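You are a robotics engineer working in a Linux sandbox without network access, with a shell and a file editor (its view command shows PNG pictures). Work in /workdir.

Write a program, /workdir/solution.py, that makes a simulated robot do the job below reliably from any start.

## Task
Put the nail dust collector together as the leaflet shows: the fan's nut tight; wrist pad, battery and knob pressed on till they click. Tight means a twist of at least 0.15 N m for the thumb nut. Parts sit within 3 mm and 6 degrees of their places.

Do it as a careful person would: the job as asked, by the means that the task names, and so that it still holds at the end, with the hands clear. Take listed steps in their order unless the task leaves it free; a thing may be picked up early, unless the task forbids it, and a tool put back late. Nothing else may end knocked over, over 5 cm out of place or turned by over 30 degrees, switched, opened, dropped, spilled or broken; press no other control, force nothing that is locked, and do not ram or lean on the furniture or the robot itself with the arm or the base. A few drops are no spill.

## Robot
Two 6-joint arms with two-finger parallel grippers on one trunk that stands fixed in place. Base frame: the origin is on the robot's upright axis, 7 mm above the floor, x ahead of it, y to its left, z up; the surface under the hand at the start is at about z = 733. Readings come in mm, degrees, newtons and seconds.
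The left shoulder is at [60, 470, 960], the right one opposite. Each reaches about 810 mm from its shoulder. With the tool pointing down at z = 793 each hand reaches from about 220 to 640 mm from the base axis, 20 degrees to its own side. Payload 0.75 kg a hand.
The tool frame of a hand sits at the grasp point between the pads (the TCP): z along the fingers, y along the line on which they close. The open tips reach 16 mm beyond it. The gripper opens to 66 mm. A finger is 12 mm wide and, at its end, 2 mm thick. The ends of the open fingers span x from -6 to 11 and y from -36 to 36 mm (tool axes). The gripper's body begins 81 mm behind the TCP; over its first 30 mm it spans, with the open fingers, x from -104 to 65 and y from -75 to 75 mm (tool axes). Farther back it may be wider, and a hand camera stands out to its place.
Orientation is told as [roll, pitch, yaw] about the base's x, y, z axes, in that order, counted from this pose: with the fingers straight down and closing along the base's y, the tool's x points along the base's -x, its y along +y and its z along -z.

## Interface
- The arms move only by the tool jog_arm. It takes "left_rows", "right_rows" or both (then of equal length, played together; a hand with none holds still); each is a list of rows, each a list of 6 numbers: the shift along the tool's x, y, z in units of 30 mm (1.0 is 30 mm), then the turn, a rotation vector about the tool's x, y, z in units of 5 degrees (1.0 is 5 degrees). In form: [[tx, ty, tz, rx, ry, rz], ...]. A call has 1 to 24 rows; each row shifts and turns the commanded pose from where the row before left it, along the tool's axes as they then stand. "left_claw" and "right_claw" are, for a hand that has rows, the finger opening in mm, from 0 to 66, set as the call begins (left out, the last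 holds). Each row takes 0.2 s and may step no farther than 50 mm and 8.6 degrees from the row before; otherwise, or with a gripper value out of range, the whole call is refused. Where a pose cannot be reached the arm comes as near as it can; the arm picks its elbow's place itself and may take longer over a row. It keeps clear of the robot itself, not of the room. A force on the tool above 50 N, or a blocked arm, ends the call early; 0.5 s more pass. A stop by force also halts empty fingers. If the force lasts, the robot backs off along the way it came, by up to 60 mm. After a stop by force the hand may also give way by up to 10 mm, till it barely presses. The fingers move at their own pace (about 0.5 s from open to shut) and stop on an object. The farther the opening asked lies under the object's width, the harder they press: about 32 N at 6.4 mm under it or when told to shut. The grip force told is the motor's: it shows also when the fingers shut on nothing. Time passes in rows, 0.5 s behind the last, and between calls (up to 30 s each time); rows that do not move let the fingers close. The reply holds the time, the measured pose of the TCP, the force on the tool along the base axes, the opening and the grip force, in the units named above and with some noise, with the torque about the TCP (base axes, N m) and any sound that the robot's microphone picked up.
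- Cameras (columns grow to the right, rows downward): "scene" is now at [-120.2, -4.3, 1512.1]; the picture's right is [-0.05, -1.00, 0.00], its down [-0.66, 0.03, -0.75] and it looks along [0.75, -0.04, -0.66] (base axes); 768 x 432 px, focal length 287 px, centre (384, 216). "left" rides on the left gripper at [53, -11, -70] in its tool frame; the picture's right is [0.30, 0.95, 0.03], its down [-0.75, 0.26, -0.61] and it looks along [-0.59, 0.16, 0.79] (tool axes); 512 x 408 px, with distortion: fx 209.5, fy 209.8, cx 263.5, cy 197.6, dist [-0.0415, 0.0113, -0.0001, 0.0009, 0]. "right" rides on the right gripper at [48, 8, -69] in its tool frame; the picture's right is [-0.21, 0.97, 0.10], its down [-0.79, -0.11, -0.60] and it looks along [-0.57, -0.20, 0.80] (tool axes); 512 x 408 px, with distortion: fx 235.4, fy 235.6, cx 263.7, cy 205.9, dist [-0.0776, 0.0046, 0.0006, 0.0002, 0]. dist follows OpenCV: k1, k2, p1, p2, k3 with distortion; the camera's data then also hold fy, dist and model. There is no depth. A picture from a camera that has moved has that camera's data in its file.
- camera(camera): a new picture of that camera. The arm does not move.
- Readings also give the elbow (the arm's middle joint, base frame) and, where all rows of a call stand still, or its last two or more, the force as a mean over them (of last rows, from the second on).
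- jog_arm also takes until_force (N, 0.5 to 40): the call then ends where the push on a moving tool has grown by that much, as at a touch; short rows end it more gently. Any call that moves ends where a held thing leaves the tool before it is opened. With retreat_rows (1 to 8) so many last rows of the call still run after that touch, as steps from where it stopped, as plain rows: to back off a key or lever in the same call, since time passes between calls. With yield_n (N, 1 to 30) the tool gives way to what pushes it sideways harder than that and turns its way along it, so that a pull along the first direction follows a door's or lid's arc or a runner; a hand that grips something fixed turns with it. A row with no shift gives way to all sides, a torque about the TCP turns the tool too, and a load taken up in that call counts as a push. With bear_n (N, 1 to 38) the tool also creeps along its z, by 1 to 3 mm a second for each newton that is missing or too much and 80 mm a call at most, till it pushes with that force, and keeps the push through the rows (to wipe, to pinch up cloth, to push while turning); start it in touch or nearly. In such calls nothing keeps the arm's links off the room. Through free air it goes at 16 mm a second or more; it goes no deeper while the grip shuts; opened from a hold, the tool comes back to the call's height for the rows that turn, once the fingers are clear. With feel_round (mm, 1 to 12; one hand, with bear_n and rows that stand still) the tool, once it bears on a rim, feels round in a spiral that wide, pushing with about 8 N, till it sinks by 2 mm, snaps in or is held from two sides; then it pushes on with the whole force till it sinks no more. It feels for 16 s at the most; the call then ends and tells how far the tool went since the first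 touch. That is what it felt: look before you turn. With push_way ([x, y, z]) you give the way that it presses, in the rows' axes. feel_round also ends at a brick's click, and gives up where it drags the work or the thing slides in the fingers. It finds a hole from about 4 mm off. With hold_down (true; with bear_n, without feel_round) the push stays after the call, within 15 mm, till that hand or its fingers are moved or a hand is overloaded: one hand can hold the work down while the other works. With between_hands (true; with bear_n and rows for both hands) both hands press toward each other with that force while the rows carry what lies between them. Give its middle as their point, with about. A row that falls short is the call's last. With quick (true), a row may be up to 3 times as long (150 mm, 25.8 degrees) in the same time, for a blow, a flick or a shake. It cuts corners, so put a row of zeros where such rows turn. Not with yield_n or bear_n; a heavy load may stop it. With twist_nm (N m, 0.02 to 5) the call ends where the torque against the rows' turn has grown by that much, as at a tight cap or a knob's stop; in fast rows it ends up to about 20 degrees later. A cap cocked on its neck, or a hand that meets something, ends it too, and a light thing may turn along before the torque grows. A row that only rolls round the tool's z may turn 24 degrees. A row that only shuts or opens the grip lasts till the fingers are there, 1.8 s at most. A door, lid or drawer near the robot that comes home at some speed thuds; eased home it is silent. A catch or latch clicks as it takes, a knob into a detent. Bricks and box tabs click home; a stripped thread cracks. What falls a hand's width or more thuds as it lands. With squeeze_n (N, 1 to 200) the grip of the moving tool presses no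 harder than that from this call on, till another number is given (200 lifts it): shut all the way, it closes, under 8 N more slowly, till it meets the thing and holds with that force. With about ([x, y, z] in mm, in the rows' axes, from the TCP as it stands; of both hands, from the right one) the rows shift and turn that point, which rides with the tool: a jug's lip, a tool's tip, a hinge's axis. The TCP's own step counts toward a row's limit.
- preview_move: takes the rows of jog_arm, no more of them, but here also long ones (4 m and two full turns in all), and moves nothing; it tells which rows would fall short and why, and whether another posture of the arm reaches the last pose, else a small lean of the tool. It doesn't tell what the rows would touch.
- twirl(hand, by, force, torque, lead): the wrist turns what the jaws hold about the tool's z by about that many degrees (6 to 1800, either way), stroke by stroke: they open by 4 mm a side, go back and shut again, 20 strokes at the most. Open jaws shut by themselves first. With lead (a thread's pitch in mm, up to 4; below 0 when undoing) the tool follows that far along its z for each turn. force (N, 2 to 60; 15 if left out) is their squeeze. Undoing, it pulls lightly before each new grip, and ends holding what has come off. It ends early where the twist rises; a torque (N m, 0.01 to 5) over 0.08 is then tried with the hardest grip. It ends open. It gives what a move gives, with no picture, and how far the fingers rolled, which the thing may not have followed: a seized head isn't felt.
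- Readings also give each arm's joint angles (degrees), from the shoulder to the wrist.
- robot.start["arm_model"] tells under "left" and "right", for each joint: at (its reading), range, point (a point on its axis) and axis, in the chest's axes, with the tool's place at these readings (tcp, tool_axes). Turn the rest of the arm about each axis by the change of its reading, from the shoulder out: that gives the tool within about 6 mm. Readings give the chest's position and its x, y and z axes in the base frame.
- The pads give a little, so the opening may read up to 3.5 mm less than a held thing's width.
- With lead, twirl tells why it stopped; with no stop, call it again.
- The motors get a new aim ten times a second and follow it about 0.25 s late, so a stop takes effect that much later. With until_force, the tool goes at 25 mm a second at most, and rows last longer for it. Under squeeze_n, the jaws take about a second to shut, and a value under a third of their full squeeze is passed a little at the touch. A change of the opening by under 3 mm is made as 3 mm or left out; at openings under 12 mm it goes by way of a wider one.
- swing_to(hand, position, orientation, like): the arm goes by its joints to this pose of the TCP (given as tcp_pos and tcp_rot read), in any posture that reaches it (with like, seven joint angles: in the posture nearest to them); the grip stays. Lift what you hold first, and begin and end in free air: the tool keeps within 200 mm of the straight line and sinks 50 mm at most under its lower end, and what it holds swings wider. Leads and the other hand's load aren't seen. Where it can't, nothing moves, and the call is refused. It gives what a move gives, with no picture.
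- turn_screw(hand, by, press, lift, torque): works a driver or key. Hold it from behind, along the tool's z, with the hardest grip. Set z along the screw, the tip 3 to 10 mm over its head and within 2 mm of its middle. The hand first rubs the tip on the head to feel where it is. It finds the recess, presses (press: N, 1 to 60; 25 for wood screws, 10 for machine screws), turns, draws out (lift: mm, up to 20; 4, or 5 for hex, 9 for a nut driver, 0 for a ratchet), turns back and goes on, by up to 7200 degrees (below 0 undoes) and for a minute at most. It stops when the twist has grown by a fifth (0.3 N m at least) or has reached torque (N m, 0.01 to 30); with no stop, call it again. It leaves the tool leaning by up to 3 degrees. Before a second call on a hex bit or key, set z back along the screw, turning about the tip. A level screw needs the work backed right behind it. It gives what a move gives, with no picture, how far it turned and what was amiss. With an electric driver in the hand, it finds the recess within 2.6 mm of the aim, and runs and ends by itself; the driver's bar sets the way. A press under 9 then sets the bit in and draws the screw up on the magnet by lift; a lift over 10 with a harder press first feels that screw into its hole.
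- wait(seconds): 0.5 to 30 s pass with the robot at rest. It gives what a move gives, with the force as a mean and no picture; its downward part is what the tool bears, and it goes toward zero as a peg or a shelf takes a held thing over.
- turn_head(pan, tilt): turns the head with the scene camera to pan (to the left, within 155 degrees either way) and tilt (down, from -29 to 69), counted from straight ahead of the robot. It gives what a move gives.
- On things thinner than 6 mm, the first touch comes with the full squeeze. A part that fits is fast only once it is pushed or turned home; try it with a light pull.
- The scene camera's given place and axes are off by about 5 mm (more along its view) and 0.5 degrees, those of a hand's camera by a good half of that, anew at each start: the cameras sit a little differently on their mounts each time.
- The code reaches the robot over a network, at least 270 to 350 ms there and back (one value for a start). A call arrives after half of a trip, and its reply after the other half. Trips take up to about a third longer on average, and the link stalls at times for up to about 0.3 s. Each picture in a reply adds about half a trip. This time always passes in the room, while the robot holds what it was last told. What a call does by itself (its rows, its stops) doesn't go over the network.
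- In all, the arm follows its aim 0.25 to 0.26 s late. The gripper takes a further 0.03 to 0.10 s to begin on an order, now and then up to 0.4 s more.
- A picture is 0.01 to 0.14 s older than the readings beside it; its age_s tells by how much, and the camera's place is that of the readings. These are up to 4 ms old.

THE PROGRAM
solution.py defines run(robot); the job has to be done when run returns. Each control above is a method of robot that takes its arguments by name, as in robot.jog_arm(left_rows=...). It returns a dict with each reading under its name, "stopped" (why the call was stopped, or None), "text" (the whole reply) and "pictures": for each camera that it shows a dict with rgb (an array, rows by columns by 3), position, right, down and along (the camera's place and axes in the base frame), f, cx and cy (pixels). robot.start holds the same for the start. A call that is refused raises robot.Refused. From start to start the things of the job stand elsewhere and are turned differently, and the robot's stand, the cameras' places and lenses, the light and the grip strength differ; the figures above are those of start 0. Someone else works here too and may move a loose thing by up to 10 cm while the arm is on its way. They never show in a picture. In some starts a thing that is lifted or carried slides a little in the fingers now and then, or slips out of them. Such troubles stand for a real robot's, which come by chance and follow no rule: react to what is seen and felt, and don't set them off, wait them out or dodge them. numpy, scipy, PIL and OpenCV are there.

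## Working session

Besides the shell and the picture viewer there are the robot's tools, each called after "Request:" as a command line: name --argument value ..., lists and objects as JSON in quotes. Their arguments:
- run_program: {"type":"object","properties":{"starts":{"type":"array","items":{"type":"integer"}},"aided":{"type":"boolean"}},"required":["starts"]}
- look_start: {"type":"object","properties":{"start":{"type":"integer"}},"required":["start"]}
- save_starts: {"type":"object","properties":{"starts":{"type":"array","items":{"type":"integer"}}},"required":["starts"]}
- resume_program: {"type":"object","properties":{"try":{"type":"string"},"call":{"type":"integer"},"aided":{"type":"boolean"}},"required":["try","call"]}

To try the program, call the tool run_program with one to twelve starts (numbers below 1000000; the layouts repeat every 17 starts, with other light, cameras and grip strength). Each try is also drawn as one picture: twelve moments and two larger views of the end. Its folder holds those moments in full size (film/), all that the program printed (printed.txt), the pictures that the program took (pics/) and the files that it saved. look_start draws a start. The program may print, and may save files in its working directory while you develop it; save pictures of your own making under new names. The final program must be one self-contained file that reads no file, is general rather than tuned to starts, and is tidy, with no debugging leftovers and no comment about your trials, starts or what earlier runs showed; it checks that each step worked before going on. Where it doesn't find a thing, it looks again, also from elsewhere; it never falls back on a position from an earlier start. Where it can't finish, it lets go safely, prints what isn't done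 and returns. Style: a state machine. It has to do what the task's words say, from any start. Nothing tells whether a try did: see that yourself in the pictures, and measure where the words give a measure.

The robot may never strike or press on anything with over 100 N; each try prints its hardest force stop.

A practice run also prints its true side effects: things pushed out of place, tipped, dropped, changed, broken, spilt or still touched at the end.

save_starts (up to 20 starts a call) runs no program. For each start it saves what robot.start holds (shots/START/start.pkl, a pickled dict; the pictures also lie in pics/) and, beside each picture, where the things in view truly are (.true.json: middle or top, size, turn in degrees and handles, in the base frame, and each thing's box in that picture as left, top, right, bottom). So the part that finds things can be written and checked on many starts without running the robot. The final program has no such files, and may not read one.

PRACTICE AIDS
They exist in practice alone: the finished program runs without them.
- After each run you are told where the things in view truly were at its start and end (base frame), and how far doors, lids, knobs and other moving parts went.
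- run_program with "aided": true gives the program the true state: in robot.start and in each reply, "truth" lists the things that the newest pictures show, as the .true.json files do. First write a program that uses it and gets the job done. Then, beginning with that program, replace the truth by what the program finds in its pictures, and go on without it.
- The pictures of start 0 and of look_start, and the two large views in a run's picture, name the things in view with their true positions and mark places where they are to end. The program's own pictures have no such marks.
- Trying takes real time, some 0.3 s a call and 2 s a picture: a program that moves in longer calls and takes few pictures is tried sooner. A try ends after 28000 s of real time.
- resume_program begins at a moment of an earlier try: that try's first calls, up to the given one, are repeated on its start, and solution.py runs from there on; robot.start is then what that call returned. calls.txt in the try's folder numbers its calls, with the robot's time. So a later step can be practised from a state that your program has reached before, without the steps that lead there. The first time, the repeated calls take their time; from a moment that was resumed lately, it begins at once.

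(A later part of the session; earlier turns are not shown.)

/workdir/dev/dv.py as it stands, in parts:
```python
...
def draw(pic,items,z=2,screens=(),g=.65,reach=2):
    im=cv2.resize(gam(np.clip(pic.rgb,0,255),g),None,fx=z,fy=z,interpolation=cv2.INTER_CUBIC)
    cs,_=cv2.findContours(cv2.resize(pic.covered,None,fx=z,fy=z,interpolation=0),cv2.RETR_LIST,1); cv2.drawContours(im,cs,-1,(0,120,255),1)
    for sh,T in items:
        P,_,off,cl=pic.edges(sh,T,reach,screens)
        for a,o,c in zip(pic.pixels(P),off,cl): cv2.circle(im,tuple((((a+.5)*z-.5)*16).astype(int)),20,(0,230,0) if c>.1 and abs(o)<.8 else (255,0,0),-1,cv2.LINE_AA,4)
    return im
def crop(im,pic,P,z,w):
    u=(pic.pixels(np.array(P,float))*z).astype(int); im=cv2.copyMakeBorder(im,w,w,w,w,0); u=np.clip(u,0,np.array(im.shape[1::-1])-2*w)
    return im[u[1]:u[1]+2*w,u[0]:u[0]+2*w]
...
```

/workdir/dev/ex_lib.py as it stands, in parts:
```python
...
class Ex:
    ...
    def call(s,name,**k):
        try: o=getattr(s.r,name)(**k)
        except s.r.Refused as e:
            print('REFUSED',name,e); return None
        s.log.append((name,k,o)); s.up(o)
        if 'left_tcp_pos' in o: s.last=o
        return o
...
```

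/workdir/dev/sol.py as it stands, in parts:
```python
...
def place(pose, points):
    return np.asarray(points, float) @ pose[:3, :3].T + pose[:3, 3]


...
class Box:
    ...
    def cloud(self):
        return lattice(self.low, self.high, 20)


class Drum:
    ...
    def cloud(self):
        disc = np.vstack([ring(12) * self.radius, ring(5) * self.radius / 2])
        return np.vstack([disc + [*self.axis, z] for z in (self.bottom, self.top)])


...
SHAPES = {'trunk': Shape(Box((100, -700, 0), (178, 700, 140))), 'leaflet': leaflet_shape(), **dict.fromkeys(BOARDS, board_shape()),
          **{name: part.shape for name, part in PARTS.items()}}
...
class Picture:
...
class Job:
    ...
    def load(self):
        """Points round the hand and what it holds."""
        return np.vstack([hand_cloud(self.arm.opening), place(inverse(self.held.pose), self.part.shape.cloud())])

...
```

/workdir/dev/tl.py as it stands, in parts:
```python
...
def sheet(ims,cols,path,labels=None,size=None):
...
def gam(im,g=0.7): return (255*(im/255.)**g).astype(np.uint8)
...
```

```bash
cd /workdir; sed -n 1,290p src/i_job.py
```

```text
# ---------------------------------------------------------------- the job

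# Views of the base from which an arm is calibrated: distance, roll, least tilt, cant and finger opening.
CALIBRATION_VIEWS = ((210, 0, 0, 0, 66), (140, -80, 0, 15, 66), (120, -160, 20, 0, 50), (130, -30, 40, -15, 40),
                     (140, 80, 0, -15, 50), (120, 160, 40, 10, 66), (90, 40, 0, 0, 66))
# How far a pose may be off, along and about x, y and z.
LYING, STANDING, HELD = (6, 6, 4, 4, 4, 8), (4, 4, 0.2, 0.05, 0.05, 2), (2, 1, 2, 2, 3, 2)
# By the way that a part is fastened: how hard it may be pushed while held, and down to what height over its seat.
PUSHES = {None: (21, 1.5), 'screw': (0, 0), 'click': (31, -4)}


def levelled(pose):
    """The pose set flat on the table, unless it is clearly tilted."""
    return shift(*pose[:2, 3]) @ turn(z=bearing(pose[:, 0])) if arccos(pose[2, 2]) < 1.5 else pose


def label_up(pose, picture):
    """The pose of the lying battery, turned so that its top is the end that bears the print."""
    options = [pose, pose @ shift(z=67.5) @ turn(y=180)]
    patch = lattice((-12, -11.6, 42), (12, -11.6, 60), 1)[None]
    blues = [log_colour(picture.colours(picture.pixels(place(option, patch)))) @ TINTS[BLUE] for option in options]
    return options[int(np.argmax([np.abs(np.diff(blue)).mean() for blue in blues]))]


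class Job:
    """Each state is a method that returns the next one. A Setback leads to recover."""

    def __init__(self, robot):
        self.robot = robot
        self.calibration = Calibration(robot.start)
        self.arms = [Arm(robot, side, self.calibration) for side in SHOULDERS]
        self.bench = Bench()
        self.planner = Planner(self.arms, self.bench)
        self.to_do = list(PARTS)[1:]
        self.fastened = set()
        self.setbacks = Counter()
        self.arm, self.name = self.arms[0], 'base'
        self.plan = self.held = self.stops = self.lifted_at = None
        self.tries = 0
        self.pictures, self.searched = [], []

    def run(self, state):
        while state:
            note('==', state.__name__, self.name, self.arm.side); snapshot(self, state)  #DEV
            try:
                state = state()
            except (Setback, self.robot.Refused) as setback:
                print(f'{self.name}: {setback}')
                note('SETBACK', setback)  #DEV
                self.setbacks[self.name] += 1
                state = self.recover if self.setbacks[self.name] < 5 else None

    # ---- moving about

    @property
    def part(self):
        return PARTS[self.name]

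    def middle(self, name):
        return place(self.bench.poses[name], SHAPES[name].cloud()).mean(0)

    def load(self):
        """Points round the hand and what it holds."""
        return np.vstack([hand_cloud(self.arm.opening), place(inverse(self.held.pose), self.part.shape.cloud())])

    def travel(self, joints, opening=None):
        arm = self.arm
        if not arm.aim_known:
            arm.swing(np.clip(arm.joints + (0, -3, 0, 0, 3, 0), *JOINT_RANGE))
        if self.held:
            arm.glide(self.planner.path(arm, joints, self.load(), self.name), 22)
        else:
            arm.glide(self.planner.path(arm, joints, hand_cloud(max(arm.opening, opening or 0))), 32, opening)

    def use(self, arm):
        """Only one arm is out over the table at a time."""
        if arm is not self.arm:
            self.park()
            self.arm, self.pictures = arm, []

    def park(self):
        if np.abs(self.arm.joints - self.arm.home).max() > 3:
            self.travel(self.arm.home, 66)

    def release(self):
        self.arm.grip(open_for(self.held))
        self.held = None
        self.arm.slide(25 * UP - 25 * self.arm.tool[:3, 2], 12)

    # ---- looking

    def look_over_table(self, *kept):
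        shot = self.robot.camera(camera='scene')['pictures']['scene']
        self.bench.survey(Picture(shot, self.calibration.to_work(shot_pose(shot))), *kept)
        keep(self.bench.overview.pose, dict(self.bench.poses))  #DEV

    def look(self, keeping=0):
        """Takes a picture with the working hand, and keeps so many of the earlier ones."""
        self.pictures = (self.pictures + [self.arm.look()])[-1 - keeping:]
        return self.pictures[-1]

    def face(self, point, distance, sideways, slant):
        """Takes a hand to where its camera sees the point."""
        options = [(*self.planner.viewpoint(arm, point, distance, sideways, slant), arm) for arm in self.arms]
        cost, joints, arm = min(options, key=lambda option: option[0] + 2 * (option[2] is not self.arm))
        if not np.isfinite(cost):
            raise Setback('no place to look from')
        self.use(arm)
        self.travel(joints, 66)

    def screens(self, name):
        """What may hide the named thing: the collector and what the hand holds."""
        found = [(SHAPES[other], self.bench.poses[other]) for other in self.bench.fitted if other != name and (name, other) not in LOOKS]
        if self.held and name != self.name:
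            found.append((self.part.shape, self.arm.tool @ inverse(self.held.pose)))
        return found

    def recognise(self, name, near, slack=LYING):
        """The best match for the part within a hand's length of a point, if it is good enough."""
        shape, picture = self.bench.look_of(name), self.pictures[-1]
        guesses = [self.bench.poses[name]] if name in self.bench.poses else []
        for rest in PARTS[name].rests:
            found = [pose for _, pose in search(picture, shape, *rest, near, 130, 5, likely_floor(name))]
            guesses += found + [found[0] @ inverse(rest.pose) @ turn(z=yaw) @ rest.pose for yaw in range(90, int(rest.period), 90)]
        best = best_fit(shape, guesses, picture, slack, self.screens(name)[-1:] if self.held else ())
        whole = len(shape.seen_from(best.pose, picture.eye)[0])
        note('recognise', name, best.share, best.count, whole, between(np.eye(4), best.pose), 'moved', length(best.pose[:2, 3] - near[:2])); keep(picture.pose, {name: best.pose})  #DEV
        return best if best.share > 0.4 and best.count > min(0.5 * whole, 110) else None

    def track(self, name, slack):
        """Refines a known pose; tells whether the newest picture still shows the thing near it."""
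        shape, screens, pose, picture = self.bench.look_of(name), self.screens(name), self.bench.poses[name], self.pictures[-1]
        match = fit(shape, pose, [picture], slack, (6, 4, 3, 2, 2), screens)
        first = match.share  #DEV
        if match.count < 25:
            note('track', name, 'hidden', match.count)  #DEV
            return len(self.pictures) > 1
        if match.count > min(75, len(shape.seen_from(pose, picture.eye)[0]) / 2):
            match = best_fit(shape, [pose, match.pose], picture, slack, screens)
            if match.share < 0.75:
                guesses = [shift(*offset) @ pose @ turn(z=yaw) for offset in np.vstack([ring(4) * 6, ring(8) * 13]) for yaw in (-4, 4)]
                match = best_fit(shape, [match.pose] + guesses, picture, slack, screens)
            if match.share > 0.5 and length(between(pose, match.pose)[:3]) > 4:
                self.pictures = [picture]
            pose = match.pose
        joint = fit(shape, pose, self.pictures, slack, (5, 3, 2, 2), screens)
        note('track', name, first, match.share, match.count, 'all', joint.share, joint.count, between(self.bench.poses[name], joint.pose)); keep(picture.pose, {name: joint.pose})  #DEV
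        if match.share > 0.5:
            self.bench.move(name, joint.pose)
        return match.share > 0.5

    def track_collector(self, name):
        """Refines the collector's pose by the named part of it, and seeks it if it has moved."""
        if not self.track(name, STANDING):
            self.pictures, known = self.pictures[-1:], self.bench.poses['base']
            match = self.recognise('base', known[:3, 3])
            self.bench.move('base', levelled(match.pose) if match else known)
            if not match or not self.track(name, STANDING):
                self.bench.move('base', known)
                raise Setback('the collector is not where it was')
        self.bench.move('base', levelled(self.bench.poses['base']))

    def gripping(self):
        return bool(self.held) and self.arm.opening > max(1.2, self.held.width - 6)

    def check_grip(self):
        if not self.gripping():
            raise Setback('it is not in the fingers')

    def measure_hold(self, slack=HELD):
        """Finds how the part sits in the fingers."""
        self.check_grip()
        pose, pinch = self.arm.tool @ inverse(self.held.pose), self.arm.tool @ PINCH
        best = None
        for lean, swing in sorted(itertools.product((0, -6, 6, -12, 12), (0, -6, 6, -15, 15, -28, 28)), key=length):
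            match = fit(self.part.shape, pinch @ turn(lean, swing) @ inverse(pinch) @ pose, self.pictures[-1:], slack,
                        (20, 14, 11, 8, 6, 4, 3, 2, 2), self.screens(self.name), pinch)
            if not best or match.share > best.share + 0.05:
                best = match
            if best.share > 0.62:
                break
            slack = (5, 2, 5, 4, 4, 5)
        note('hold', lean, swing, best.share, best.count, between(self.held.pose, inverse(best.pose) @ self.arm.tool), 'w', self.arm.opening); keep(self.pictures[-1].pose, {self.name: best.pose})  #DEV
        self.held = self.held._replace(pose=inverse(best.pose) @ self.arm.tool)
        self.bench.move(self.name, best.pose)

    def seat_tool(self):
        """The tool's pose that puts the held part on its seat."""
        costs = self.planner.seat_costs(self.arm, self.name, [self.held], spare=0.5)[:, 0]
        tools = np.array(self.planner.seats(self.name)) @ self.held.pose
        if not np.isfinite(costs.min()):
            raise Setback('it cannot be seated as it is held')
        return tools[(costs + np.abs(self.arm.solve(tools) - self.arm.joints).max(1) / 100).argmin()]

    def best_stop(self):
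        poses = [pose for pose, _ in self.stops]
        costs = self.planner.grasp_costs(self.arm, self.name, poses, [self.held], spare=1)[:, 0, 0] + [cost for _, cost in self.stops]
        if not np.isfinite(costs.min()):
            raise Setback('there is nowhere to put it')
        return poses[costs.argmin()]

    def off_seat(self):
        """The six-vector from the nearest seat to the part."""
        pose = self.arm.tool @ inverse(self.held.pose) if self.held else self.bench.poses[self.name]
        return min((between(seat, pose) for seat in self.planner.seats(self.name)), key=length)

    def lean_in(self):
        """Sets one corner of the part into its guide and slides that corner home, so that the rest can follow."""
        arm, entry, foot = self.arm, self.part.entry, np.array([*self.part.foot, 0])
        seat, depth, options = self.seat_tool() @ inverse(self.held.pose), min(entry, 5), []
        for side in np.array([*itertools.product((-1, 1), (-1, 1), (0,))]):
            corner, home = side * np.abs(foot), seat[:3, :3] @ (side * np.sign(foot))
            slope = np.clip(np.degrees((depth / 3 + 1.1) / corner[:2]), -8, 8)
            pose = shift(*-2.5 * home) @ seat @ shift(*corner[:2], entry - depth) @ turn(-slope[1], slope[0]) @ shift(*-corner)
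            options.append((pose, corner, home))
        pose, corner, home = max(options, key=lambda option: leeway(arm.solve(option[0] @ self.held.pose)))
        arm.descend(pose @ self.held.pose, place(pose, corner), (1, 2, 1, 0.5), depth + 6, 0)
        note('  leant', corner, between(pose, arm.tool @ inverse(self.held.pose)), arm.force)  #DEV
        point = place(arm.tool @ inverse(self.held.pose), corner)
        arm.creep((place(seat, corner) + 2 * home - point) * (1, 1, 0) - 1.5 * UP, point)

    def feel_in(self):
        """Lowers the part straight into its guide, and feels round for that if it meets the rim."""
        arm, entry = self.arm, self.part.entry
        goal = shift(z=entry) @ self.seat_tool()
        arm.descend(goal, (goal @ inverse(self.held.pose))[:3, 3], (0.6, 2, 1, 1 if len(self.part.turns) < 3 else 10), 5, 4)
        note('  down', self.off_seat(), arm.force, true_rel(self.name))  #DEV
        if self.off_seat()[2] > entry - 2.5:
            arm.feel_round()
            if self.off_seat()[2] < entry - 2.5:
                dragged = (arm.tool - goal) @ inverse(self.held.pose)
                self.bench.move('base', shift(*dragged[:2, 3]) @ self.bench.poses['base'])

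    def sink(self, height):
        """Lowers the part along its guide to that height over the seat, or as far as it goes without force."""
        for _ in range(8):
            before = self.off_seat()[2]
            self.arm.glide([self.arm.solve(shift(z=max(before - 7, height - 2)) @ self.seat_tool())], 3)
            note('  sink', self.off_seat(), self.arm.force, true_rel(self.name))  #DEV
            if not height + 1.5 < self.off_seat()[2] < before - 3:
                break
        self.look()
        self.measure_hold()

    def on_rim(self):
        """Whether some of the held part's underside has not got into its guide."""
        off = self.off_seat()
        return off[2] + np.radians(np.abs(off[[4, 3]])) @ np.abs(self.part.foot or (0, 0)) > max(self.part.entry - 1.5, 3.5)

    # ---- states

    def survey(self):
        for arm in self.arms:
            arm.swing(arm.home)
        self.robot.turn_head(pan=0, tilt=48)
        self.look_over_table()
        return self.calibrate

    def calibrate(self):
        for arm in sorted(self.arms, key=lambda arm: length((SHOULDERS[arm.side] - self.middle('base'))[:2])):
            self.use(arm)
            for distance, roll, tilt, cant, opening in CALIBRATION_VIEWS:
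                cost, joints = self.planner.viewpoint(arm, self.middle('base'), distance, 0, 0, (roll, roll - 20, roll + 20), tilt, cant)
                if not np.isfinite(cost):
                    continue
                self.travel(joints, opening)
                shot = arm.shot()
                self.calibration.add_fingers(arm.side, shot, arm.opening)
                self.pictures = [self.calibration.picture(arm.side, arm.joints, shot, arm.opening)]
                match = self.recognise('base', self.middle('base'), (20, 20, 20, 4, 4, 8))
                if match and match.share > 0.55:
                    match = fit(SHAPES['base'], match.pose, self.pictures, (20, 20, 20, 4, 4, 8), (3, 2), pivot=match.pose)
                    self.calibration.add_base(arm.side, arm.joints, self.pictures[0], match)
                    self.bench.move('base', self.calibration.bases[-1])
        note('calibrated', self.calibration.table, self.calibration.scale * 208, true('base'))  #DEV
        self.bench.fitted.append('base')
        return self.choose

    def choose(self):
        """Looks over the table and decides what to do next."""
        self.park()
        self.look_over_table()
        self.stops = None
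        if not self.to_do:
            return None
        if 'nut' in self.to_do and self.planner.base_too_far():
            return self.make_room
        self.name = self.to_do[0]
```

```bash
cd /workdir; sed -n 290,540p src/i_job.py; cat dev/hook.py
```

```text
        self.name = self.to_do[0]
        return self.check if self.name in self.bench.fitted else self.find

    def make_room(self):
        """Chooses where the base has to go for the nut to be in reach, and what has to give way to it first."""
        self.name, self.stops = 'base', self.planner.base_stops()
        if not self.stops:
            raise Setback('there is no free place within reach')
        goal = self.stops[0][0]
        note('base goal', between(np.eye(4), goal), self.stops[0][1], self.planner.in_the_way(goal))  #DEV
        if self.planner.in_the_way(goal):
            self.name = self.planner.in_the_way(goal)[0]
            self.stops = [stop for stop in self.planner.free_stops(self.name) if length(stop[0][:3, 3] - goal[:3, 3]) > 190]
        else:
            self.stops = [stop for stop in self.stops if not self.planner.in_the_way(stop[0])]
        return self.find

    def find(self):
        """Measures the part from two sides with a hand camera."""
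        name, bench, size = self.name, self.bench, length(np.ptp(self.part.shape.cloud(), 0)[:2]) / 2
        guesses = [self.middle(name)] if name in bench.poses else []
        for point in guesses:
            for sideways, slant in ((35, 15), (-35, 30)):
                self.face(point, 95 + size, sideways, slant)
                picture, match = self.look(), self.recognise(name, point)
                if match:
                    bench.move(name, label_up(match.pose, picture) if name == 'battery' and match.pose[2, 2] < 0.5 else match.pose)
                    self.face(self.middle(name), 55 + size, -1.3 * sideways, 25)
                    self.look(1)
                    if self.track(name, LYING):
                        return self.prepare
        raise Setback('not found')

    def prepare(self):
        """Chooses the arm and the grasp, and whether the part has to be set down on the way."""
        if self.stops:
            self.plan = self.planner.to_table(self.name, self.stops)
        else:
            self.plan = self.planner.to_seat(self.name)
            if self.plan.cost > RELAY_COST + 2:
                stops = self.planner.relay_stops(self.name)
                relay = self.planner.to_table(self.name, stops)
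                note('relay', self.plan.cost, relay.cost, len(stops))  #DEV
                if relay.cost < self.plan.cost:
                    self.plan, self.stops = relay, stops
        if not np.isfinite(self.plan.cost):
            raise Setback('no grasp reaches it')
        note('plan', self.plan.cost, self.plan.arm.side, 'tilt', float(arccos(-self.plan.grasp.pose[2, 2])), 'lean', self.plan.lean, 'at', self.plan.grasp.pose[:3, 3])  #DEV
        return self.pick

    def pick(self):
        name, (_, arm, grasp, lean) = self.name, self.plan
        self.use(arm)

        def goal(back):
            return self.bench.poses[name] @ leaning(grasp, lean) @ shift(z=-back)

        self.travel(arm.solve(shift(z=25) @ goal(25)), open_for(grasp))
        arm.glide([arm.solve(shift(z=10) @ goal(15))])
        for attempt in range(3):
            self.look(2)
            if not self.track(name, LYING):
                raise Setback('it is not where it was')
            miss = between(goal(0), arm.tool)
            note('miss', miss)  #DEV
            if (np.abs(miss[:3]) < (1.8, 2.5, 1.8)).all():
                break
            arm.settle(goal(0), place(goal(0), (0, 0, TIP - 3)), (1.2, 1.5, 2, 2.5))
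        miss = between(self.bench.poses[name] @ grasp.pose @ PINCH, arm.tool @ PINCH)
        self.held = grasp._replace(pose=grasp.pose @ PINCH @ nudge(miss * (1, 0, 1, 0, 1, 0)) @ inverse(PINCH))
        arm.grip(0)
        return self.drag if name == 'base' else self.lift

    def drag(self):
        """Slides the base over the table by its shaft."""
        start, goal = self.bench.poses['base'], self.best_stop()
        self.check_grip()
        self.arm.slide(place(goal, (*FAN, 1.5)) - place(start, (*FAN, 0)), 6)
        self.bench.move('base', goal)
        note('dragged', between(np.eye(4), start), between(np.eye(4), goal), self.arm.force, true('base'))  #DEV
        self.arm.relax()
        self.release()
        return self.choose

    def lift(self):
        arm = self.arm
        arm.slide(50 * UP)
        self.lifted_at, self.tries = arm.joints, 0
        self.look()
        self.measure_hold((3, 3, 3, 5, 5, 5))
        note(true(self.name))  #DEV
        return self.set_down if self.stops else self.align

    def set_down(self):
        arm, pose = self.arm, self.best_stop()
        note('set down', between(np.eye(4), pose))  #DEV
        self.travel(arm.solve(shift(z=45) @ pose @ self.held.pose))
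        self.look()
        self.measure_hold((3, 3, 3, 5, 5, 5))
        goal = pose @ self.held.pose
        arm.descend(goal, goal[:3, 3], (4, 2, 1.5, 4), 6, 2)
        self.bench.move(self.name, pose)
        note(true(self.name))  #DEV
        self.release()
        return self.choose

    def align(self):
        """Carries the part to where the camera sees most of its host, and measures both."""
        arm, host, goal = self.arm, self.part.host, self.seat_tool()
        tools = np.array([shift(*offset) @ shift(z=self.part.entry + height) @ goal for height in (40, 75)
                          for offset in np.vstack([np.zeros((1, 3)), ring(8) * 50, ring(8) * 100])])
        tools = tools[(leeway(arm.solve(tools)) > 0) & (self.bench.clearance(tools, self.load(), self.name) > 18)]
        if not len(tools):
            raise Setback('no place to look from')
        counts = [len(self.calibration.picture(arm.side, arm.solve(tool), arm.first_shot, arm.opening).edges(
            self.bench.look_of(host), self.bench.poses[host], 2, self.screens(host)[:-1] + [(self.part.shape, tool @ inverse(self.held.pose))])[0])
            for tool in tools]
        self.travel(arm.solve(tools[np.argmax(counts / (1 + length(tools[:, :3, 3] - goal[:3, 3]) / 300))]))
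        self.look()
        self.measure_hold()
        self.track_collector(host)
        return self.insert

    def insert(self):
        """Takes the part into its guide and down to its seat."""
        arm, part = self.arm, self.part
        self.travel(arm.solve(shift(z=part.entry + 35) @ self.seat_tool()))
        arm.glide([arm.solve(shift(z=part.entry + 24) @ self.seat_tool())], 5)
        self.look(1)
        self.measure_hold()
        self.track_collector(part.host)
        arm.clicked = False
        if part.foot:
            self.lean_in()
        else:
            self.feel_in()
        note('  entered', self.off_seat(), arm.force, true_rel(self.name))  #DEV
        self.sink(max(part.entry - 8, 0))
        note('  sunk', self.off_seat(), true_rel(self.name))  #DEV
        if self.on_rim():
            raise Setback('it does not go in')
        if part.entry > 15:
            self.sink(0)
        most, spare = PUSHES[part.hold]
        arm.push(inverse(self.held.pose)[:3, 3], most, self.off_seat()[2] - spare)
        if part.hold == 'click' and arm.clicked:
            self.fastened.add(self.name)
        note('  in', self.off_seat(), true_rel(self.name))  #DEV
        self.release()
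        self.bench.fitted.append(self.name)
        return self.check

    def check(self):
        """Sees how the part sits."""
        name, part, bench = self.name, self.part, self.bench
        self.face(self.middle(name), 110, 50, 35 if part.hold else 20)
        self.look()
        self.track_collector(part.host)
        guesses = [shift(z=height) @ seat for seat in self.planner.seats(name)[:4] for height in (0, part.entry / 2, part.entry)]
        match = best_fit(part.shape, guesses, self.pictures[0], (1.5, 1.5, 5, 3, 3, 5), self.screens(name))
        bench.poses[name] = match.pose
        off = self.off_seat()
        note('check', match.share, match.count, off, true_rel(name)); keep(self.pictures[0].pose, {name: match.pose})  #DEV
        if match.share < 0.4 or length(off[:2]) > 3 or length(off[3:5]) > 5 or off[2] > (part.entry if part.hold else 2.5):
            bench.fitted.remove(name)
            raise Setback('it is not on its seat')
        if part.hold and (name not in self.fastened or off[2] > 2.5):
            return self.tighten if part.hold == 'screw' else self.press
        bench.poses[name] = match.pose @ inverse(nudge(off)) @ nudge(off * (1, 1, 0, 0, 0, 1))
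        self.to_do.remove(name)
        return self.choose

    def tighten(self):
        """Winds the nut down stroke by stroke, and twists it tight while pressing the collector onto the table."""
        self.use(self.planner.nut_turners(self.bench.poses['base'])[0])
        arm, bench = self.arm, self.bench
        stands = shift(*FAN, 44.3 + TIP) @ np.array([turn(z=yaw) @ turn(y=180) @ shift(-1.7) for yaw in range(0, 360, 5)])
        stand = stands[np.abs(arm.solve(bench.poses['base'] @ stands)[:, 5] + 160).argmin()]
        self.travel(arm.solve(shift(z=45) @ bench.poses['base'] @ stand), 50)
        free = True
        for stroke in range(16):
            self.look()
            self.track_collector('base')
            match = best_fit(SHAPES['nut'], [bench.poses['base'] @ shift(*FAN, z) for z in (42, 45, 48)], self.pictures[0], (1, 1, 4, .1, .1, .1))
            bench.poses['nut'] = match.pose
            note('nut at', match.share, self.off_seat()[:3]); keep(self.pictures[0].pose, {'nut': match.pose})  #DEV
            if match.share < 0.35:
                raise Setback('it is not on the shaft')
            stand = stands[np.abs(arm.solve(bench.poses['base'] @ stands)[:, 5] + 160).argmin()]
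            goal = bench.poses['base'] @ stand
            arm.settle(goal, place(goal, (0, 0, TIP)), (0.9, 1.4, 2, 10))
            arm.grip(0)
            if not 20 < arm.opening / self.calibration.scale < 28:
                raise Setback('the fingers are not on it')
            if free or self.off_seat()[2] > 2:
                free = arm.roll(165, 15, twist_nm=0.1)
            else:
                arm.strain(7, (0, 0, TIP))
                note('strained', arm.force, between(goal, arm.tool)[:3])  #DEV
                free = arm.roll(arm.aim[5] + 46, 2, twist_nm=0.26)
                arm.relax()
                if not free:
                    self.fastened.add('nut')
            note(between(goal, arm.tool)[:3], true_rel('nut'), true('base') and true('base')['yaw'])  #DEV
            arm.grip(50)
            if 'nut' in self.fastened:
                arm.slide(50 * UP)
                return self.check
            arm.roll(-160)
        raise Setback('it does not get tight')

    def press(self):
        """Pushes on the part with the shut fingertips, harder and harder, till it clicks."""
        top = place(self.bench.poses[self.name], (0, 0, self.part.shape.cloud()[:, 2].max()))
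        arm, goal = self.planner.presser(self.name, top)
        self.use(arm)
        self.travel(arm.solve(shift(z=30) @ goal), 0)
        arm.clicked = False
        arm.descend(goal, top, (1, 2, 3, 10), 5, 0)
        arm.push(place(inverse(goal), top), 36)
        if not arm.clicked:
            raise Setback('it does not click')
        self.fastened.add(self.name)
        arm.slide(40 * UP)
        return self.check

    def recover(self):
        arm = self.arm
        if self.name == 'base' or not self.gripping():
            self.held = None
        arm.relax()
        if not self.held and arm.opening > 2:
            arm.grip(arm.opening + 15)
        if arm.tool[2, 3] < 200:
            arm.slide(50 * UP, 5)
        if not self.held:
            return self.choose
        self.travel(self.lifted_at)
        self.look_over_table(self.name)
        self.tries += 1
        if self.tries > 2 or not np.isfinite(self.planner.seat_costs(arm, self.name, [self.held], 0.5).min()):
            self.stops = self.planner.relay_stops(self.name) + [(pose, cost + 30) for pose, cost in self.planner.free_stops(self.name)]
        return self.set_down if self.stops else self.align


def run(robot):
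    job = Job(robot)
    job.run(job.survey)
import pickle, time, traceback
np.set_printoptions(precision=1, suppress=True, linewidth=200)
LOG, NOTES, TRUTH = [], [], {}
def note(*a):
    NOTES.append('%d ' % (len(LOG) - 1) + ' '.join('%.2f' % x if isinstance(x, float) else str(x) for x in a))
def keep(*a): LOG[-1][2].setdefault('marks', []).append(a)
def true(name): return next((t for n, t in TRUTH.items() if name.split()[0] in n.split() and 'board' not in n), None)
def true_rel(name, host='base'):
    t, b = true(name), true(host)
    if not t or not b: return None
    s = true('base')['size'][0] / 208
    return 'TRUE', spin(2, -b['yaw']) @ (np.array(t['centre']) - [*b['centre'][:2], b['foot_top_z'][0]]) / s, (t['yaw'] - b['yaw'] + 180) % 360 - 180, t['tilt']
class Tap:
    def __init__(s, r): s.r = r; s.start = r.start; s.Refused = r.Refused; s.add('start', {}, r.start)
    def add(s, n, k, o):
        LOG.append((n, k, o))
        for t in o.get('truth') or (): TRUTH[t['name']] = t
    def __getattr__(s, n):
        def f(**k):
            try: o = getattr(s.r, n)(**k)
            except s.Refused as e: note('REFUSED', n, e); raise
            s.add(n, k, o); return o
        return f
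main = run
def run(robot):
    t = time.process_time()
    try: main(Tap(robot))
    except Exception: note(traceback.format_exc()); print(traceback.format_exc()[-600:])
    note('cpu', time.process_time() - t)
    pickle.dump(LOG, open('log.pkl', 'wb')); pickle.dump(STATES, open('states.pkl', 'wb')); open('notes.txt', 'w').write('\n'.join(NOTES) + '\n')
import io, zlib
STATES = {}
class P(pickle.Pickler):
    def persistent_id(s, o):
        if isinstance(o, Tap): return 'robot'
        if isinstance(o, type) and globals().get(o.__name__) is o: return o.__name__
        if isinstance(o, np.ndarray) and o.ndim == 3 and o.shape[0] > 400 and o.shape[1] > 400: return 'rgb'
def snapshot(job, state):
    b = io.BytesIO(); P(b).dump((job, state.__name__, TRUTH)); STATES[len(LOG) - 1, state.__name__] = zlib.compress(b.getvalue(), 1)
def restore(robot, folder, call, state):
    class U(pickle.Unpickler):
        def persistent_load(s, i): return robot if i == 'robot' else np.zeros((408, 512, 3), np.float32) if i == 'rgb' else globals()[i]
    job, state, truth = U(io.BytesIO(zlib.decompress(pickle.load(open(f'/workdir/runs/{folder}/states.pkl', 'rb'))[call, state]))).load()
    TRUTH.update(truth); job.pictures = []
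    class R: start = pickle.load(open('/workdir/shots/0/start.pkl', 'rb'))
    new = Job(R)
    for a, b in zip([job, job.bench, job.planner, job.calibration] + job.arms, [new, new.bench, new.planner, new.calibration] + new.arms): a.__dict__ = {**b.__dict__, **a.__dict__}
    return job
```

```bash
cd /workdir/dev; cat dv.py ed.py res.sh s.sh n.sh mk.py t_res.py build.py all.sh; ls ../runs
```

```text
from sol import *
from tl import *
np.set_printoptions(precision=2,suppress=True,linewidth=170)
def given(c):
    U,_,V=np.linalg.svd(np.c_[c['right'],c['down'],c['along']]); T=shift(*c['position']); T[:3,:3]=U@V; return T
def draw(pic,items,z=2,screens=(),g=.65,reach=2):
    im=cv2.resize(gam(np.clip(pic.rgb,0,255),g),None,fx=z,fy=z,interpolation=cv2.INTER_CUBIC)
    cs,_=cv2.findContours(cv2.resize(pic.covered,None,fx=z,fy=z,interpolation=0),cv2.RETR_LIST,1); cv2.drawContours(im,cs,-1,(0,120,255),1)
    for sh,T in items:
        P,_,off,cl=pic.edges(sh,T,reach,screens)
        for a,o,c in zip(pic.pixels(P),off,cl): cv2.circle(im,tuple((((a+.5)*z-.5)*16).astype(int)),20,(0,230,0) if c>.1 and abs(o)<.8 else (255,0,0),-1,cv2.LINE_AA,4)
    return im
def crop(im,pic,P,z,w):
    u=(pic.pixels(np.array(P,float))*z).astype(int); im=cv2.copyMakeBorder(im,w,w,w,w,0); u=np.clip(u,0,np.array(im.shape[1::-1])-2*w)
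    return im[u[1]:u[1]+2*w,u[0]:u[0]+2*w]
def geofit(build,g,free,views,reaches=(5,4,3,3,2,2,2),sig=2.,pose_sig=(.4,.4,.4,.5,.5,3)):
    """views: list of [picture,pose,screens]; fits geometry g and a small pose change per view"""
    g=dict(g); g0=dict(g); n=len(free); P0=[v[1] for v in views]
    for reach in reaches:
        sh=build(**g); ds=[build(**{**g,k:g[k]+.01}) for k in free]; N=n+6*len(views); H=np.zeros((N,N)); b=np.zeros(N); st=[]
        for i,(pic,T,scr) in enumerate(views):
            P,S,off,cl=pic.edges(sh,T,reach,scr); I=list(range(n))+list(range(n+6*i,n+6*i+6))
            W=1/np.square(pose_sig); H[I[n:],I[n:]]+=W; b[I[n:]]-=W*between(P0[i],T)
            if len(P)<5: continue
            cols=[]
            for d in ds:
                Q=d.seen_from(T,pic.eye)[0]; D=Q[None]-P[:,None]; j=length(D).argmin(1); D=D[np.arange(len(P)),j]; D[length(D)>.1]=0; cols.append((D*S).sum(1)/.01)
            J=np.c_[np.array(cols).T,S@T[:3,:3],np.radians(np.cross(P-T[:3,3],S))@T[:3,:3]]; w=cl/(1+(off/(.35*reach))**2)**2
            H[np.ix_(I,I)]+=J.T@(J*w[:,None]); b[I]+=J.T@(w*off); st.append(np.mean((abs(off)<.8)&(cl>.1)))
        for j,k in enumerate(free): H[j,j]+=1/sig**2; b[j]-=(g[k]-g0[k])/sig**2
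        x=np.linalg.solve(H,b)
        for j,k in enumerate(free): g[k]+=x[j]
        for i,v in enumerate(views): v[1]=v[1]@nudge(x[n+6*i:n+6*i+6])
    print(np.array(st),', '.join(f'{k}={v:.1f}' for k,v in g.items())); return g
import io,zlib,sol
class Dummy:
    class Refused(Exception): pass
def states(n,s): return pickle.load(open(f'/workdir/runs/{n:03d}_start{s}/states.pkl','rb'))
def job_at(n,s,call,state=None):
    S=states(n,s); key=[k for k in S if k[0]<=call and state in(None,k[1])][-1]
    class U(pickle.Unpickler):
        def persistent_load(s,i): return Dummy() if i=='robot' else None if i=='rgb' else getattr(sol,i)
    return U(io.BytesIO(zlib.decompress(S[key]))).load()[0]
def picture_at(L,i,job):
    side=L[i][1]['camera']; S=L[i][2]['pictures'][side]
    if side=='scene': return Picture(S,job.calibration.to_work(shot_pose(S)))
    o=[x[2] for x in L[:i] if 'left_tcp_pos' in x[2]][-1]
    return job.calibration.picture(side,backward(side,read_pose(o[side+'_tcp_pos'],o[side+'_tcp_rot'])),S,o[side+'_grip_width'])
import re
def sub(f,a,b,n=1):
    p='/workdir/src/'+f; s=open(p).read(); assert s.count(a)==n,(f,a[:60],s.count(a)); open(p,'w').write(s.replace(a,b))
def redef(f,new):
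    """replaces the def/class of the same name and indent"""
    p='/workdir/src/'+f; s=open(p).read(); new=new.strip('\n'); ind,kind,name=re.match(r'( *)(def|class) (\w+)',new).groups()
    m=re.findall(rf'^{ind}{kind} {name}\b.*\n(?:(?:\n)*{ind} +.*\n)*',s,re.M); assert len(m)==1,(name,len(m)); open(p,'w').write(s.replace(m[0],new+'\n'))
def drop(f,name,ind=''):
    p='/workdir/src/'+f; s=open(p).read(); m=re.findall(rf'^{ind}(?:def|class) {name}\b.*\n(?:(?:\n)*{ind} +.*\n)*\n*',s,re.M); assert len(m)==1,(name,len(m)); open(p,'w').write(s.replace(m[0],''))
_redef=redef
def redef(f,new):
    """several defs: those that do not exist yet go in beside their neighbour"""
    s=open('/workdir/src/'+f).read(); new=new.strip('\n'); ind=re.match(' *',new).group()
    names=re.findall(rf'^{ind}(?:def|class) (\w+)',new,re.M)
    old=[m for n in names for m in re.findall(rf'^{ind}(?:def|class) {n}\b.*\n(?:(?:\n)*{ind} +.*\n)*',s,re.M)]; assert old,names
    for m in old[1:]: s=re.sub(r'\n\n?'*0+r'\n+'+re.escape(m),'\n',s,1)
    assert s.count(old[0])==1,names; open('/workdir/src/'+f,'w').write(s.replace(old[0],new+'\n'))
#!/bin/bash
# res.sh folder call state
cat > t_res.py <<F
def run(robot):
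    job=restore(robot,'$1',$2,'$3'); job.run(job.$3)
F
python build.py t_res.py hook.py && python -c "import sol; print('ok')"
#!/bin/bash
W=${W:-170} ./n.sh "$@" | grep -vE "^[0-9]+ (moved [01]|settled|follow|miss|\{|roll|== (prepare|pick|lift|choose|insert))"
#!/bin/bash
# n.sh run start from to [pattern]
awk -v a=${3:-0} -v b=${4:-99999} '$1+0>=a && $1+0<=b' /workdir/runs/$(printf %03d $1)_start$2/notes.txt | grep -E "${5:-.}" | sed -E 's/\[ +/[/g; s/ +/ /g; s/array//g; s/np.float64//g; s/\. /. /g' | sed -E "s/; the commanded.*//; s/'TRUE', /T/; s/-0\. /0 /g; s/0\. /0 /g" | cut -c1-${W:-190}
"""mk.py run start call... : pictures with marks"""
from dv import *
import sys
def marked(L,i,z=2):
    while L[i][0]!='camera': i-=1
    S=L[i][2]['pictures'][L[i][1]['camera']]; M=L[i][2].get('marks',[]); poses={}
    for cam,p in M: poses.update(p)
    return draw(Picture(S,M[-1][0] if M else np.eye(4)),[(SHAPES[k],T) for k,T in poses.items()],z)
if __name__=='__main__':
    L=load(int(sys.argv[1]),sys.argv[2]); I=[int(x) for x in sys.argv[3:]]
    sheet([marked(L,i) for i in I],2 if len(I) in(2,4) else min(3,len(I)),'a.png',I,(512,408) if len(I)>4 or len(I)==3 else (640,510))
def run(robot):
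    job=restore(robot,'027_start0',17,'align'); job.run(job.align)
import glob,sys,re
src=''.join(open(f).read() for f in sorted(glob.glob('/workdir/src/*.py')))
open('/workdir/dev/sol.py','w').write(src+'\ndef note(*a): pass\ndef keep(*a): pass\n')
if sys.argv[1:]==['final']: open('/workdir/solution.py','w').write(re.sub(r'.*#DEV\n','',src))
elif len(sys.argv)>1: open('/workdir/solution.py','w').write(src+''.join('\n\n'+open('/workdir/dev/'+f).read() for f in sys.argv[1:]))
export OMP_NUM_THREADS=1; (python $1 0 1 2 3 4 5 6 7 8 > o1 2>&1 & python $1 9 10 11 12 13 14 15 16 > o2 2>&1; wait); cat o1 o2
002_start0
003_start7
004_start10
004_start13
004_start3
005_start0
006_start0
007_start0
008_start0
009_start21
009_start22
009_start26
009_start29
009_start33
009_start35
010_start3
011_start3
011_start7
012_start3
013_start3
014_start3
014_start7
015_start3
015_start7
016_start10
016_start3
016_start7
017_start10
017_start3
017_start7
018_start0
018_start3
018_start7
019_start0
019_start3
020_start3
021_start3
022_start0
024_start11
024_start14
024_start15
024_start2
024_start6
024_start8
025_start0
026_start0
027_start0
028_start0
029_start0
```

```bash
cd /workdir/dev; cat reach.py; W=190 ./n.sh 029 0 | grep -v "moved [01]" | cut -c1-190 | head -90
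```

```text
from dv import *
import json,sys,time
KEY={'base':'base','rotor':'rotor','duct':'duct','teal':'teal filter','yellow':'yellow filter','grille':'grille','nut':'nut','pad':'pad','battery':'battery','knob':'knob'}
def things(s):
    out={}
    for f in sorted(glob.glob(f'/workdir/shots/{s}/pics/*.true.json')):
        t=json.load(open(f)); t=t.get('things',t) if isinstance(t,dict) else t
        for x in t:
            for k in KEY:
                if k in x['name'].split() and 'board' not in x['name'] and 'towel' not in x['name']: out[KEY[k]]=x
    return out
import os
def cached(s):
    f=f'/workdir/dev/lay{s}.pkl'
    if not os.path.exists(f):
        d=[d for d in sorted(glob.glob('/workdir/runs/*')) if int(d.split('start')[1])%17==s and int(d.split('/')[-1][:3]) in(4,9,17,18,24)][-1]
        L=pickle.load(open(d+'/log.pkl','rb')); o=[x[2] for x in L if x[0]=='camera' and x[1]['camera']=='scene'][0]
        T=things(s); T.update({KEY[k]:x for x in o['truth'] for k in KEY if k in x['name'].split() and 'board' not in x['name'] and 'towel' not in x['name']})
        pickle.dump((L[0][2],o['pictures']['scene'],T),open(f,'wb'))
    return pickle.load(open(f,'rb'))
def setup(s):
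    r=Dummy(); r.start,shot,T=cached(s); job=Job(r); c=job.calibration
    v=np.zeros(38); v[0]=(T['base']['foot_top_z'][0]-735)/12; v[1]=(T['base']['size'][0]/208-1)/.03; c.adopt(v)
    job.bench.survey(Picture(shot,c.to_work(shot_pose(shot))))
    for n,t in T.items():
        rest=PARTS[n].rests[1 if n=='pad' and t['tilt']>45 and len(PARTS[n].rests)>1 else 0].pose
        cl=place(rest,SHAPES[n].cloud()); mid=(cl.max(0)+cl.min(0))/2
        job.bench.poses[n]=c.to_work(shift(*t['centre']))@turn(z=t['yaw'])@shift(*-mid)@rest
    job.bench.fitted.append('base')
    for a in job.arms: a.joints=a.aim=a.home
    return job
def play(job):
    out=[]; b=job.bench
    for _ in range(20):
        if not job.to_do: break
        job.stops=None; job.name=job.to_do[0]
        try:
            if 'nut' in job.to_do and job.planner.base_too_far(): job.make_room()
            job.prepare(); p=job.plan; job.arm,job.held=p.arm,p.grasp; n=job.name
            t0=arccos(-(b.poses[n]@leaning(p.grasp,p.lean))[2,2])
            pose=job.best_stop() if job.stops else job.seat_tool()@inverse(p.grasp.pose)
            out.append(f"{n[:4]}{'*' if job.stops else ''}:{p.arm.side[0]}{p.cost:.0f}"+(f"/{t0:.0f}>{arccos(-(pose@p.grasp.pose)[2,2]):.0f}" if t0>25 or n=='battery' else '')+(f"L{p.lean}" if abs(p.lean)>7 else '')+(f"w{p.grasp.width}" if p.grasp.width in(4,34) else ''))
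            b.move(n,pose)
            if not job.stops:
                b.fitted.append(n); job.to_do.remove(n)
        except Setback as e:
            out.append(f'{job.name}:FAIL'); n=job.to_do.pop(0); b.move(n,job.planner.seats(n)[0]); b.fitted.append(n)
    return ' '.join(out)
if __name__=='__main__':
    for s in map(int,sys.argv[1:]):
        job=setup(s); r=play(job); print(s,between(np.eye(4),job.bench.poses['base'])[[0,1,5]].round(),r,flush=True)./n.sh: line 3: printf: 029: invalid octal number
awk: fatal: cannot open file `/workdir/runs/002_start0/notes.txt' for reading: No such file or directory
```

```bash
cd /workdir/dev; W=190 ./n.sh 29 0 | grep -v "moved [01]" | cut -c1-190 | head -90
```

```text
0 == align pad right
3 hold 0 0 0.86 35 [-0.4 0.1 0.1 -0.2 0.3 0.1] w 26.20
3 track duct 0.84 0.83 214 all 0.83 214 [-2.7 -1.5 -0.1 0 0 0.4]
3 == insert pad right
6 hold 0 0 0.80 35 [0.4 -0.1 0.3 -0.1 -0.9 -0.2] w 26.20
6 track duct 0.81 0.83 99 all 0.51 272 [0.2 0.4 -0.2 0 0 -0.5]
9 settled 2 [0.2 -0.5 -1.8 -0.1 -0.3 0 ]
10 leant [-30 -4.3 0 ] [1.5 0.8 3.5 -0.5 0 0 ] [-2.9 -3.8 3.5]
11 entered [-2.3 -2.4 11. 6.2 -3.8 -0.2] [-1. -0.2 0.8] (T([-36. , -52.8, 109.5]), -1.0, 8)
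12 sink [0.1 -0.5 3.2 -0.2 -0.1 0.2] [-3.9 -7.5 -0.3] (T([-39.2, -57.1, 102.5]), -1.0, 2)
13 hold 0 0 0.71 35 [0 0.1 0.2 0 1. -0.5] w 26.20
13 sunk [-0.4 -0.4 3.3 -0.1 0.8 -0.4] (T([-39.2, -57.1, 102.5]), -1.0, 2)
14 push 6 [2.6 4.6 7.5] [-1.1 -1. -2.9] True
15 in [-1.8 -0.9 0.2 -0.3 1. -0.4] (T([-39. , -56.1, 99.5]), 0.0, 0)
17 == check pad right
19 track duct 0.87 0.87 107 all 0.86 107 [1.7 1.4 -0.1 0 0 -0.1]
19 check 0.94 64 [-0.4 -0.9 -1.8 1.1 -0.9 0.4] (T([-39. , -56.1, 99.5]), 0.0, 0)
19 == choose pad right
21 follow [0.77, 0.7, 0.6, 0.47] [0.9 4.9 0 0 0 -0.7]
21 == find battery right
23 recognise battery 1.00 60 74 [398.6 423.4 18.3 -90 -7.4 7.7] moved 28.89
25 track battery 0.66 0.70 74 all 0.72 74 [2.2 3.3 2.6 -0.4 -0.1 -8.7]
25 == prepare battery left
25 relay inf 17.90 415
25 plan 17.90 left tilt 60.00 lean 0 at [0 -6.5 57.9]
25 == pick battery left
28 track battery 0.80 0.80 60 all 0.64 134 [-0.8 -3.2 -2.1 0 -0.2 2.4]
28 miss [1.5 -6. -24.7 2.7 -0.3 1.9]
32 settled 4 [0 1. -1. 1. -0.5 0.5]
33 track battery 0.09 0.83 60 all 0.78 60 [-11.7 -2.5 -5.2 -2.9 15.8 5.9]
33 miss [-5.6 6.7 -3.2 13.7 -3.8 -10.8]
35 settled 2 [-0.2 0.6 0.7 0.2 -0.2 0.1]
36 track battery 0.86 0.86 58 all 0.48 118 [0 0.1 -1. 0.5 -1.4 -2.1]
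36 miss [-1.2 -1.3 -1.2 -2.3 0.2 0.1]
37 == lift battery left
39 hold 0 0 0.90 48 [-0.2 -0.2 -0.3 -1.2 -0.2 -0.4] w 37.40
39 {'name': 'blue battery pack', 'centre': [384.0, 443.0, 795.0], 'size': [38.0, 23.0, 67.0], 'yaw': 173.0, 'tilt': 90, 'foot_top_z': [784.0, 807.0]}
39 == set_down battery left
39 set down [345. 150 0 0 0 160.]
42 hold 0 0 0.69 48 [-0.4 0.4 0.4 1.1 2.4 -0.3] w 37.40
44 settled 1 [-0.8 1. -1.1 0.2 -0.3 -0.1]
45 {'name': 'blue battery pack', 'centre': [341.0, 148.0, 766.0], 'size': [38.0, 23.0, 67.0], 'yaw': -19.0, 'tilt': 0, 'foot_top_z': [733.0, 800.0]}
47 == choose battery left
49 follow [0.77, 0.69, 0.55, 0.46] [0.9 4.8 0 0 0 -0.7]
49 == find battery left
53 track battery 0.65 0.80 74 all 0.81 74 [-4.6 -10.3 -3.1 -7.8 2.6 -1. ]
53 == prepare battery left
53 relay inf 9.56 415
53 plan 9.56 left tilt 0.00 lean 0 at [0 -3. 59.2]
53 == pick battery left
56 track battery 0.58 0.77 74 all 0.77 74 [6.9 5.8 4.5 4.4 -4.7 1.7]
56 miss [0.8 -1.7 -21.4 4.8 -4.2 1.5]
57 settled 1 [-0.2 0.2 0.3 -0.2 -0.1 0.5]
58 track battery 0.66 0.70 71 all 0.68 145 [0 -0.2 0.3 -0.3 0 -0.3]
58 miss [-0.2 0.3 0 0.2 0.4 -0.8]
59 == lift battery left
61 hold 0 0 0.80 50 [0.6 0.3 0.3 0.1 -1. -1. ] w 37.40
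61 {'name': 'blue battery pack', 'centre': [340.0, 147.0, 814.0], 'size': [38.0, 23.0, 67.0], 'yaw': -20.0, 'tilt': 0, 'foot_top_z': [780.0, 847.0]}
61 == set_down battery left
61 set down [285. 75. 0 0 0 80.]
63 hold 0 0 0.96 50 [0.4 -0.2 -0.5 0.1 -0.5 0.3] w 37.40
67 settled 3 [-0.5 -0.5 -1.4 0.3 0.1 0.6]
68 {'name': 'blue battery pack', 'centre': [280.0, 73.0, 767.0], 'size': [38.0, 23.0, 67.0], 'yaw': -99.0, 'tilt': 1, 'foot_top_z': [733.0, 800.0]}
70 == choose battery left
72 follow [0.78, 0.69, 0.61, 0.46] [0.9 4.7 0 0 0 -0.7]
72 == find battery left
74 recognise battery 0.84 74 74 [289.7 76.8 0.5 -2.1 -5.4 81.5] moved 8.42
76 track battery 0.80 0.81 74 all 0.74 148 [-1.3 2.5 -0.5 2.1 1.1 2.3]
76 == prepare battery left
76 plan 1.78 right tilt 10.00 lean 0 at [1.9 0 62.3]
76 == pick battery left
81 track battery 0.84 0.84 74 all 0.82 74 [0.4 2.8 -1.5 2.5 1.5 -2.8]
81 miss [3. 0.8 -23.4 1.8 -1.1 -3.1]
82 settled 1 [0.9 -0.5 1. 0.2 -0.2 0 ]
83 track battery 0.72 0.74 74 all 0.69 148 [-0.8 0.2 1. 0.3 0.6 0.2]
83 miss [0.2 -0.8 -0.1 0.5 -0.8 0.1]
84 == lift battery right
86 hold 0 0 0.90 50 [0.5 0.5 0.3 1.9 -1.8 0.3] w 22.00
86 {'name': 'blue battery pack', 'centre': [281.0, 72.0, 814.0], 'size': [38.0, 23.0, 67.0], 'yaw': -99.0, 'tilt': 1, 'foot_top_z': [780.0, 848.0]}
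86 == align battery right
86 path 15 15 35 -0.14
89 hold 0 0 0.64 50 [-0.4 0.1 -0.1 -0.9 3. -0.1] w 22.00
89 track base 0.87 0.88 119 all 0.88 119 [-0.3 -0.8 0.1 0 0 -0.3]
89 == insert battery right
92 hold 12 28 0.61 51 [0.1 -0.1 -0.3 -0.6 0.8 0 ] w 22.00
92 track base 0.85 0.85 117 all 0.84 237 [-0.2 0.1 0.2 0 0 0 ]
99 settled 6 [0.6 0.4 -1.7 0.3 0.2 0.2]
100 down [-0.3 -0.3 19.5 0.1 -0.6 0.3] [-0.8 -2.1 3.8] (T([62.5, 35.3, 73.4]), -180.0, 1)
101 feel [-6.3 -1. 2.7] 
102 entered [0 0 16. -0.2 -0.8 1.4] [-0.2 0.7 2.2] (T([60.5, 36. , 72.3]), 179.0, 9)
```

```bash
cd /workdir/dev; cat > mz.py <<'E'
"""mz.py run start name half call... : zoomed crops round the named thing"""
from dv import *
import sys
L=load(int(sys.argv[1]),sys.argv[2]); name=sys.argv[3].replace('_',' '); w=int(sys.argv[4]); I=[int(x) for x in sys.argv[5:]]; out=[]
for i in I:
    while L[i][0]!='camera': i-=1
    S=L[i][2]['pictures'][L[i][1]['camera']]; M=[m for m in L[i][2].get('marks',[]) if name in m[1]]
    if not M: out.append(gam(S['rgb'],.65)); continue
    pic=Picture(S,M[-1][0]); T=M[-1][1][name]
    out.append(crop(draw(pic,[(SHAPES[name],T)],3),pic,place(T,SHAPES[name].cloud()).mean(0),3,w*3))
sheet(out,min(4,len(I)),'a.png',I,(380,380))
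E
python mz.py 29 0 battery 80 23 25 28 33 39 53 58 76 83 86 89 92
```

```text
(no output)
```

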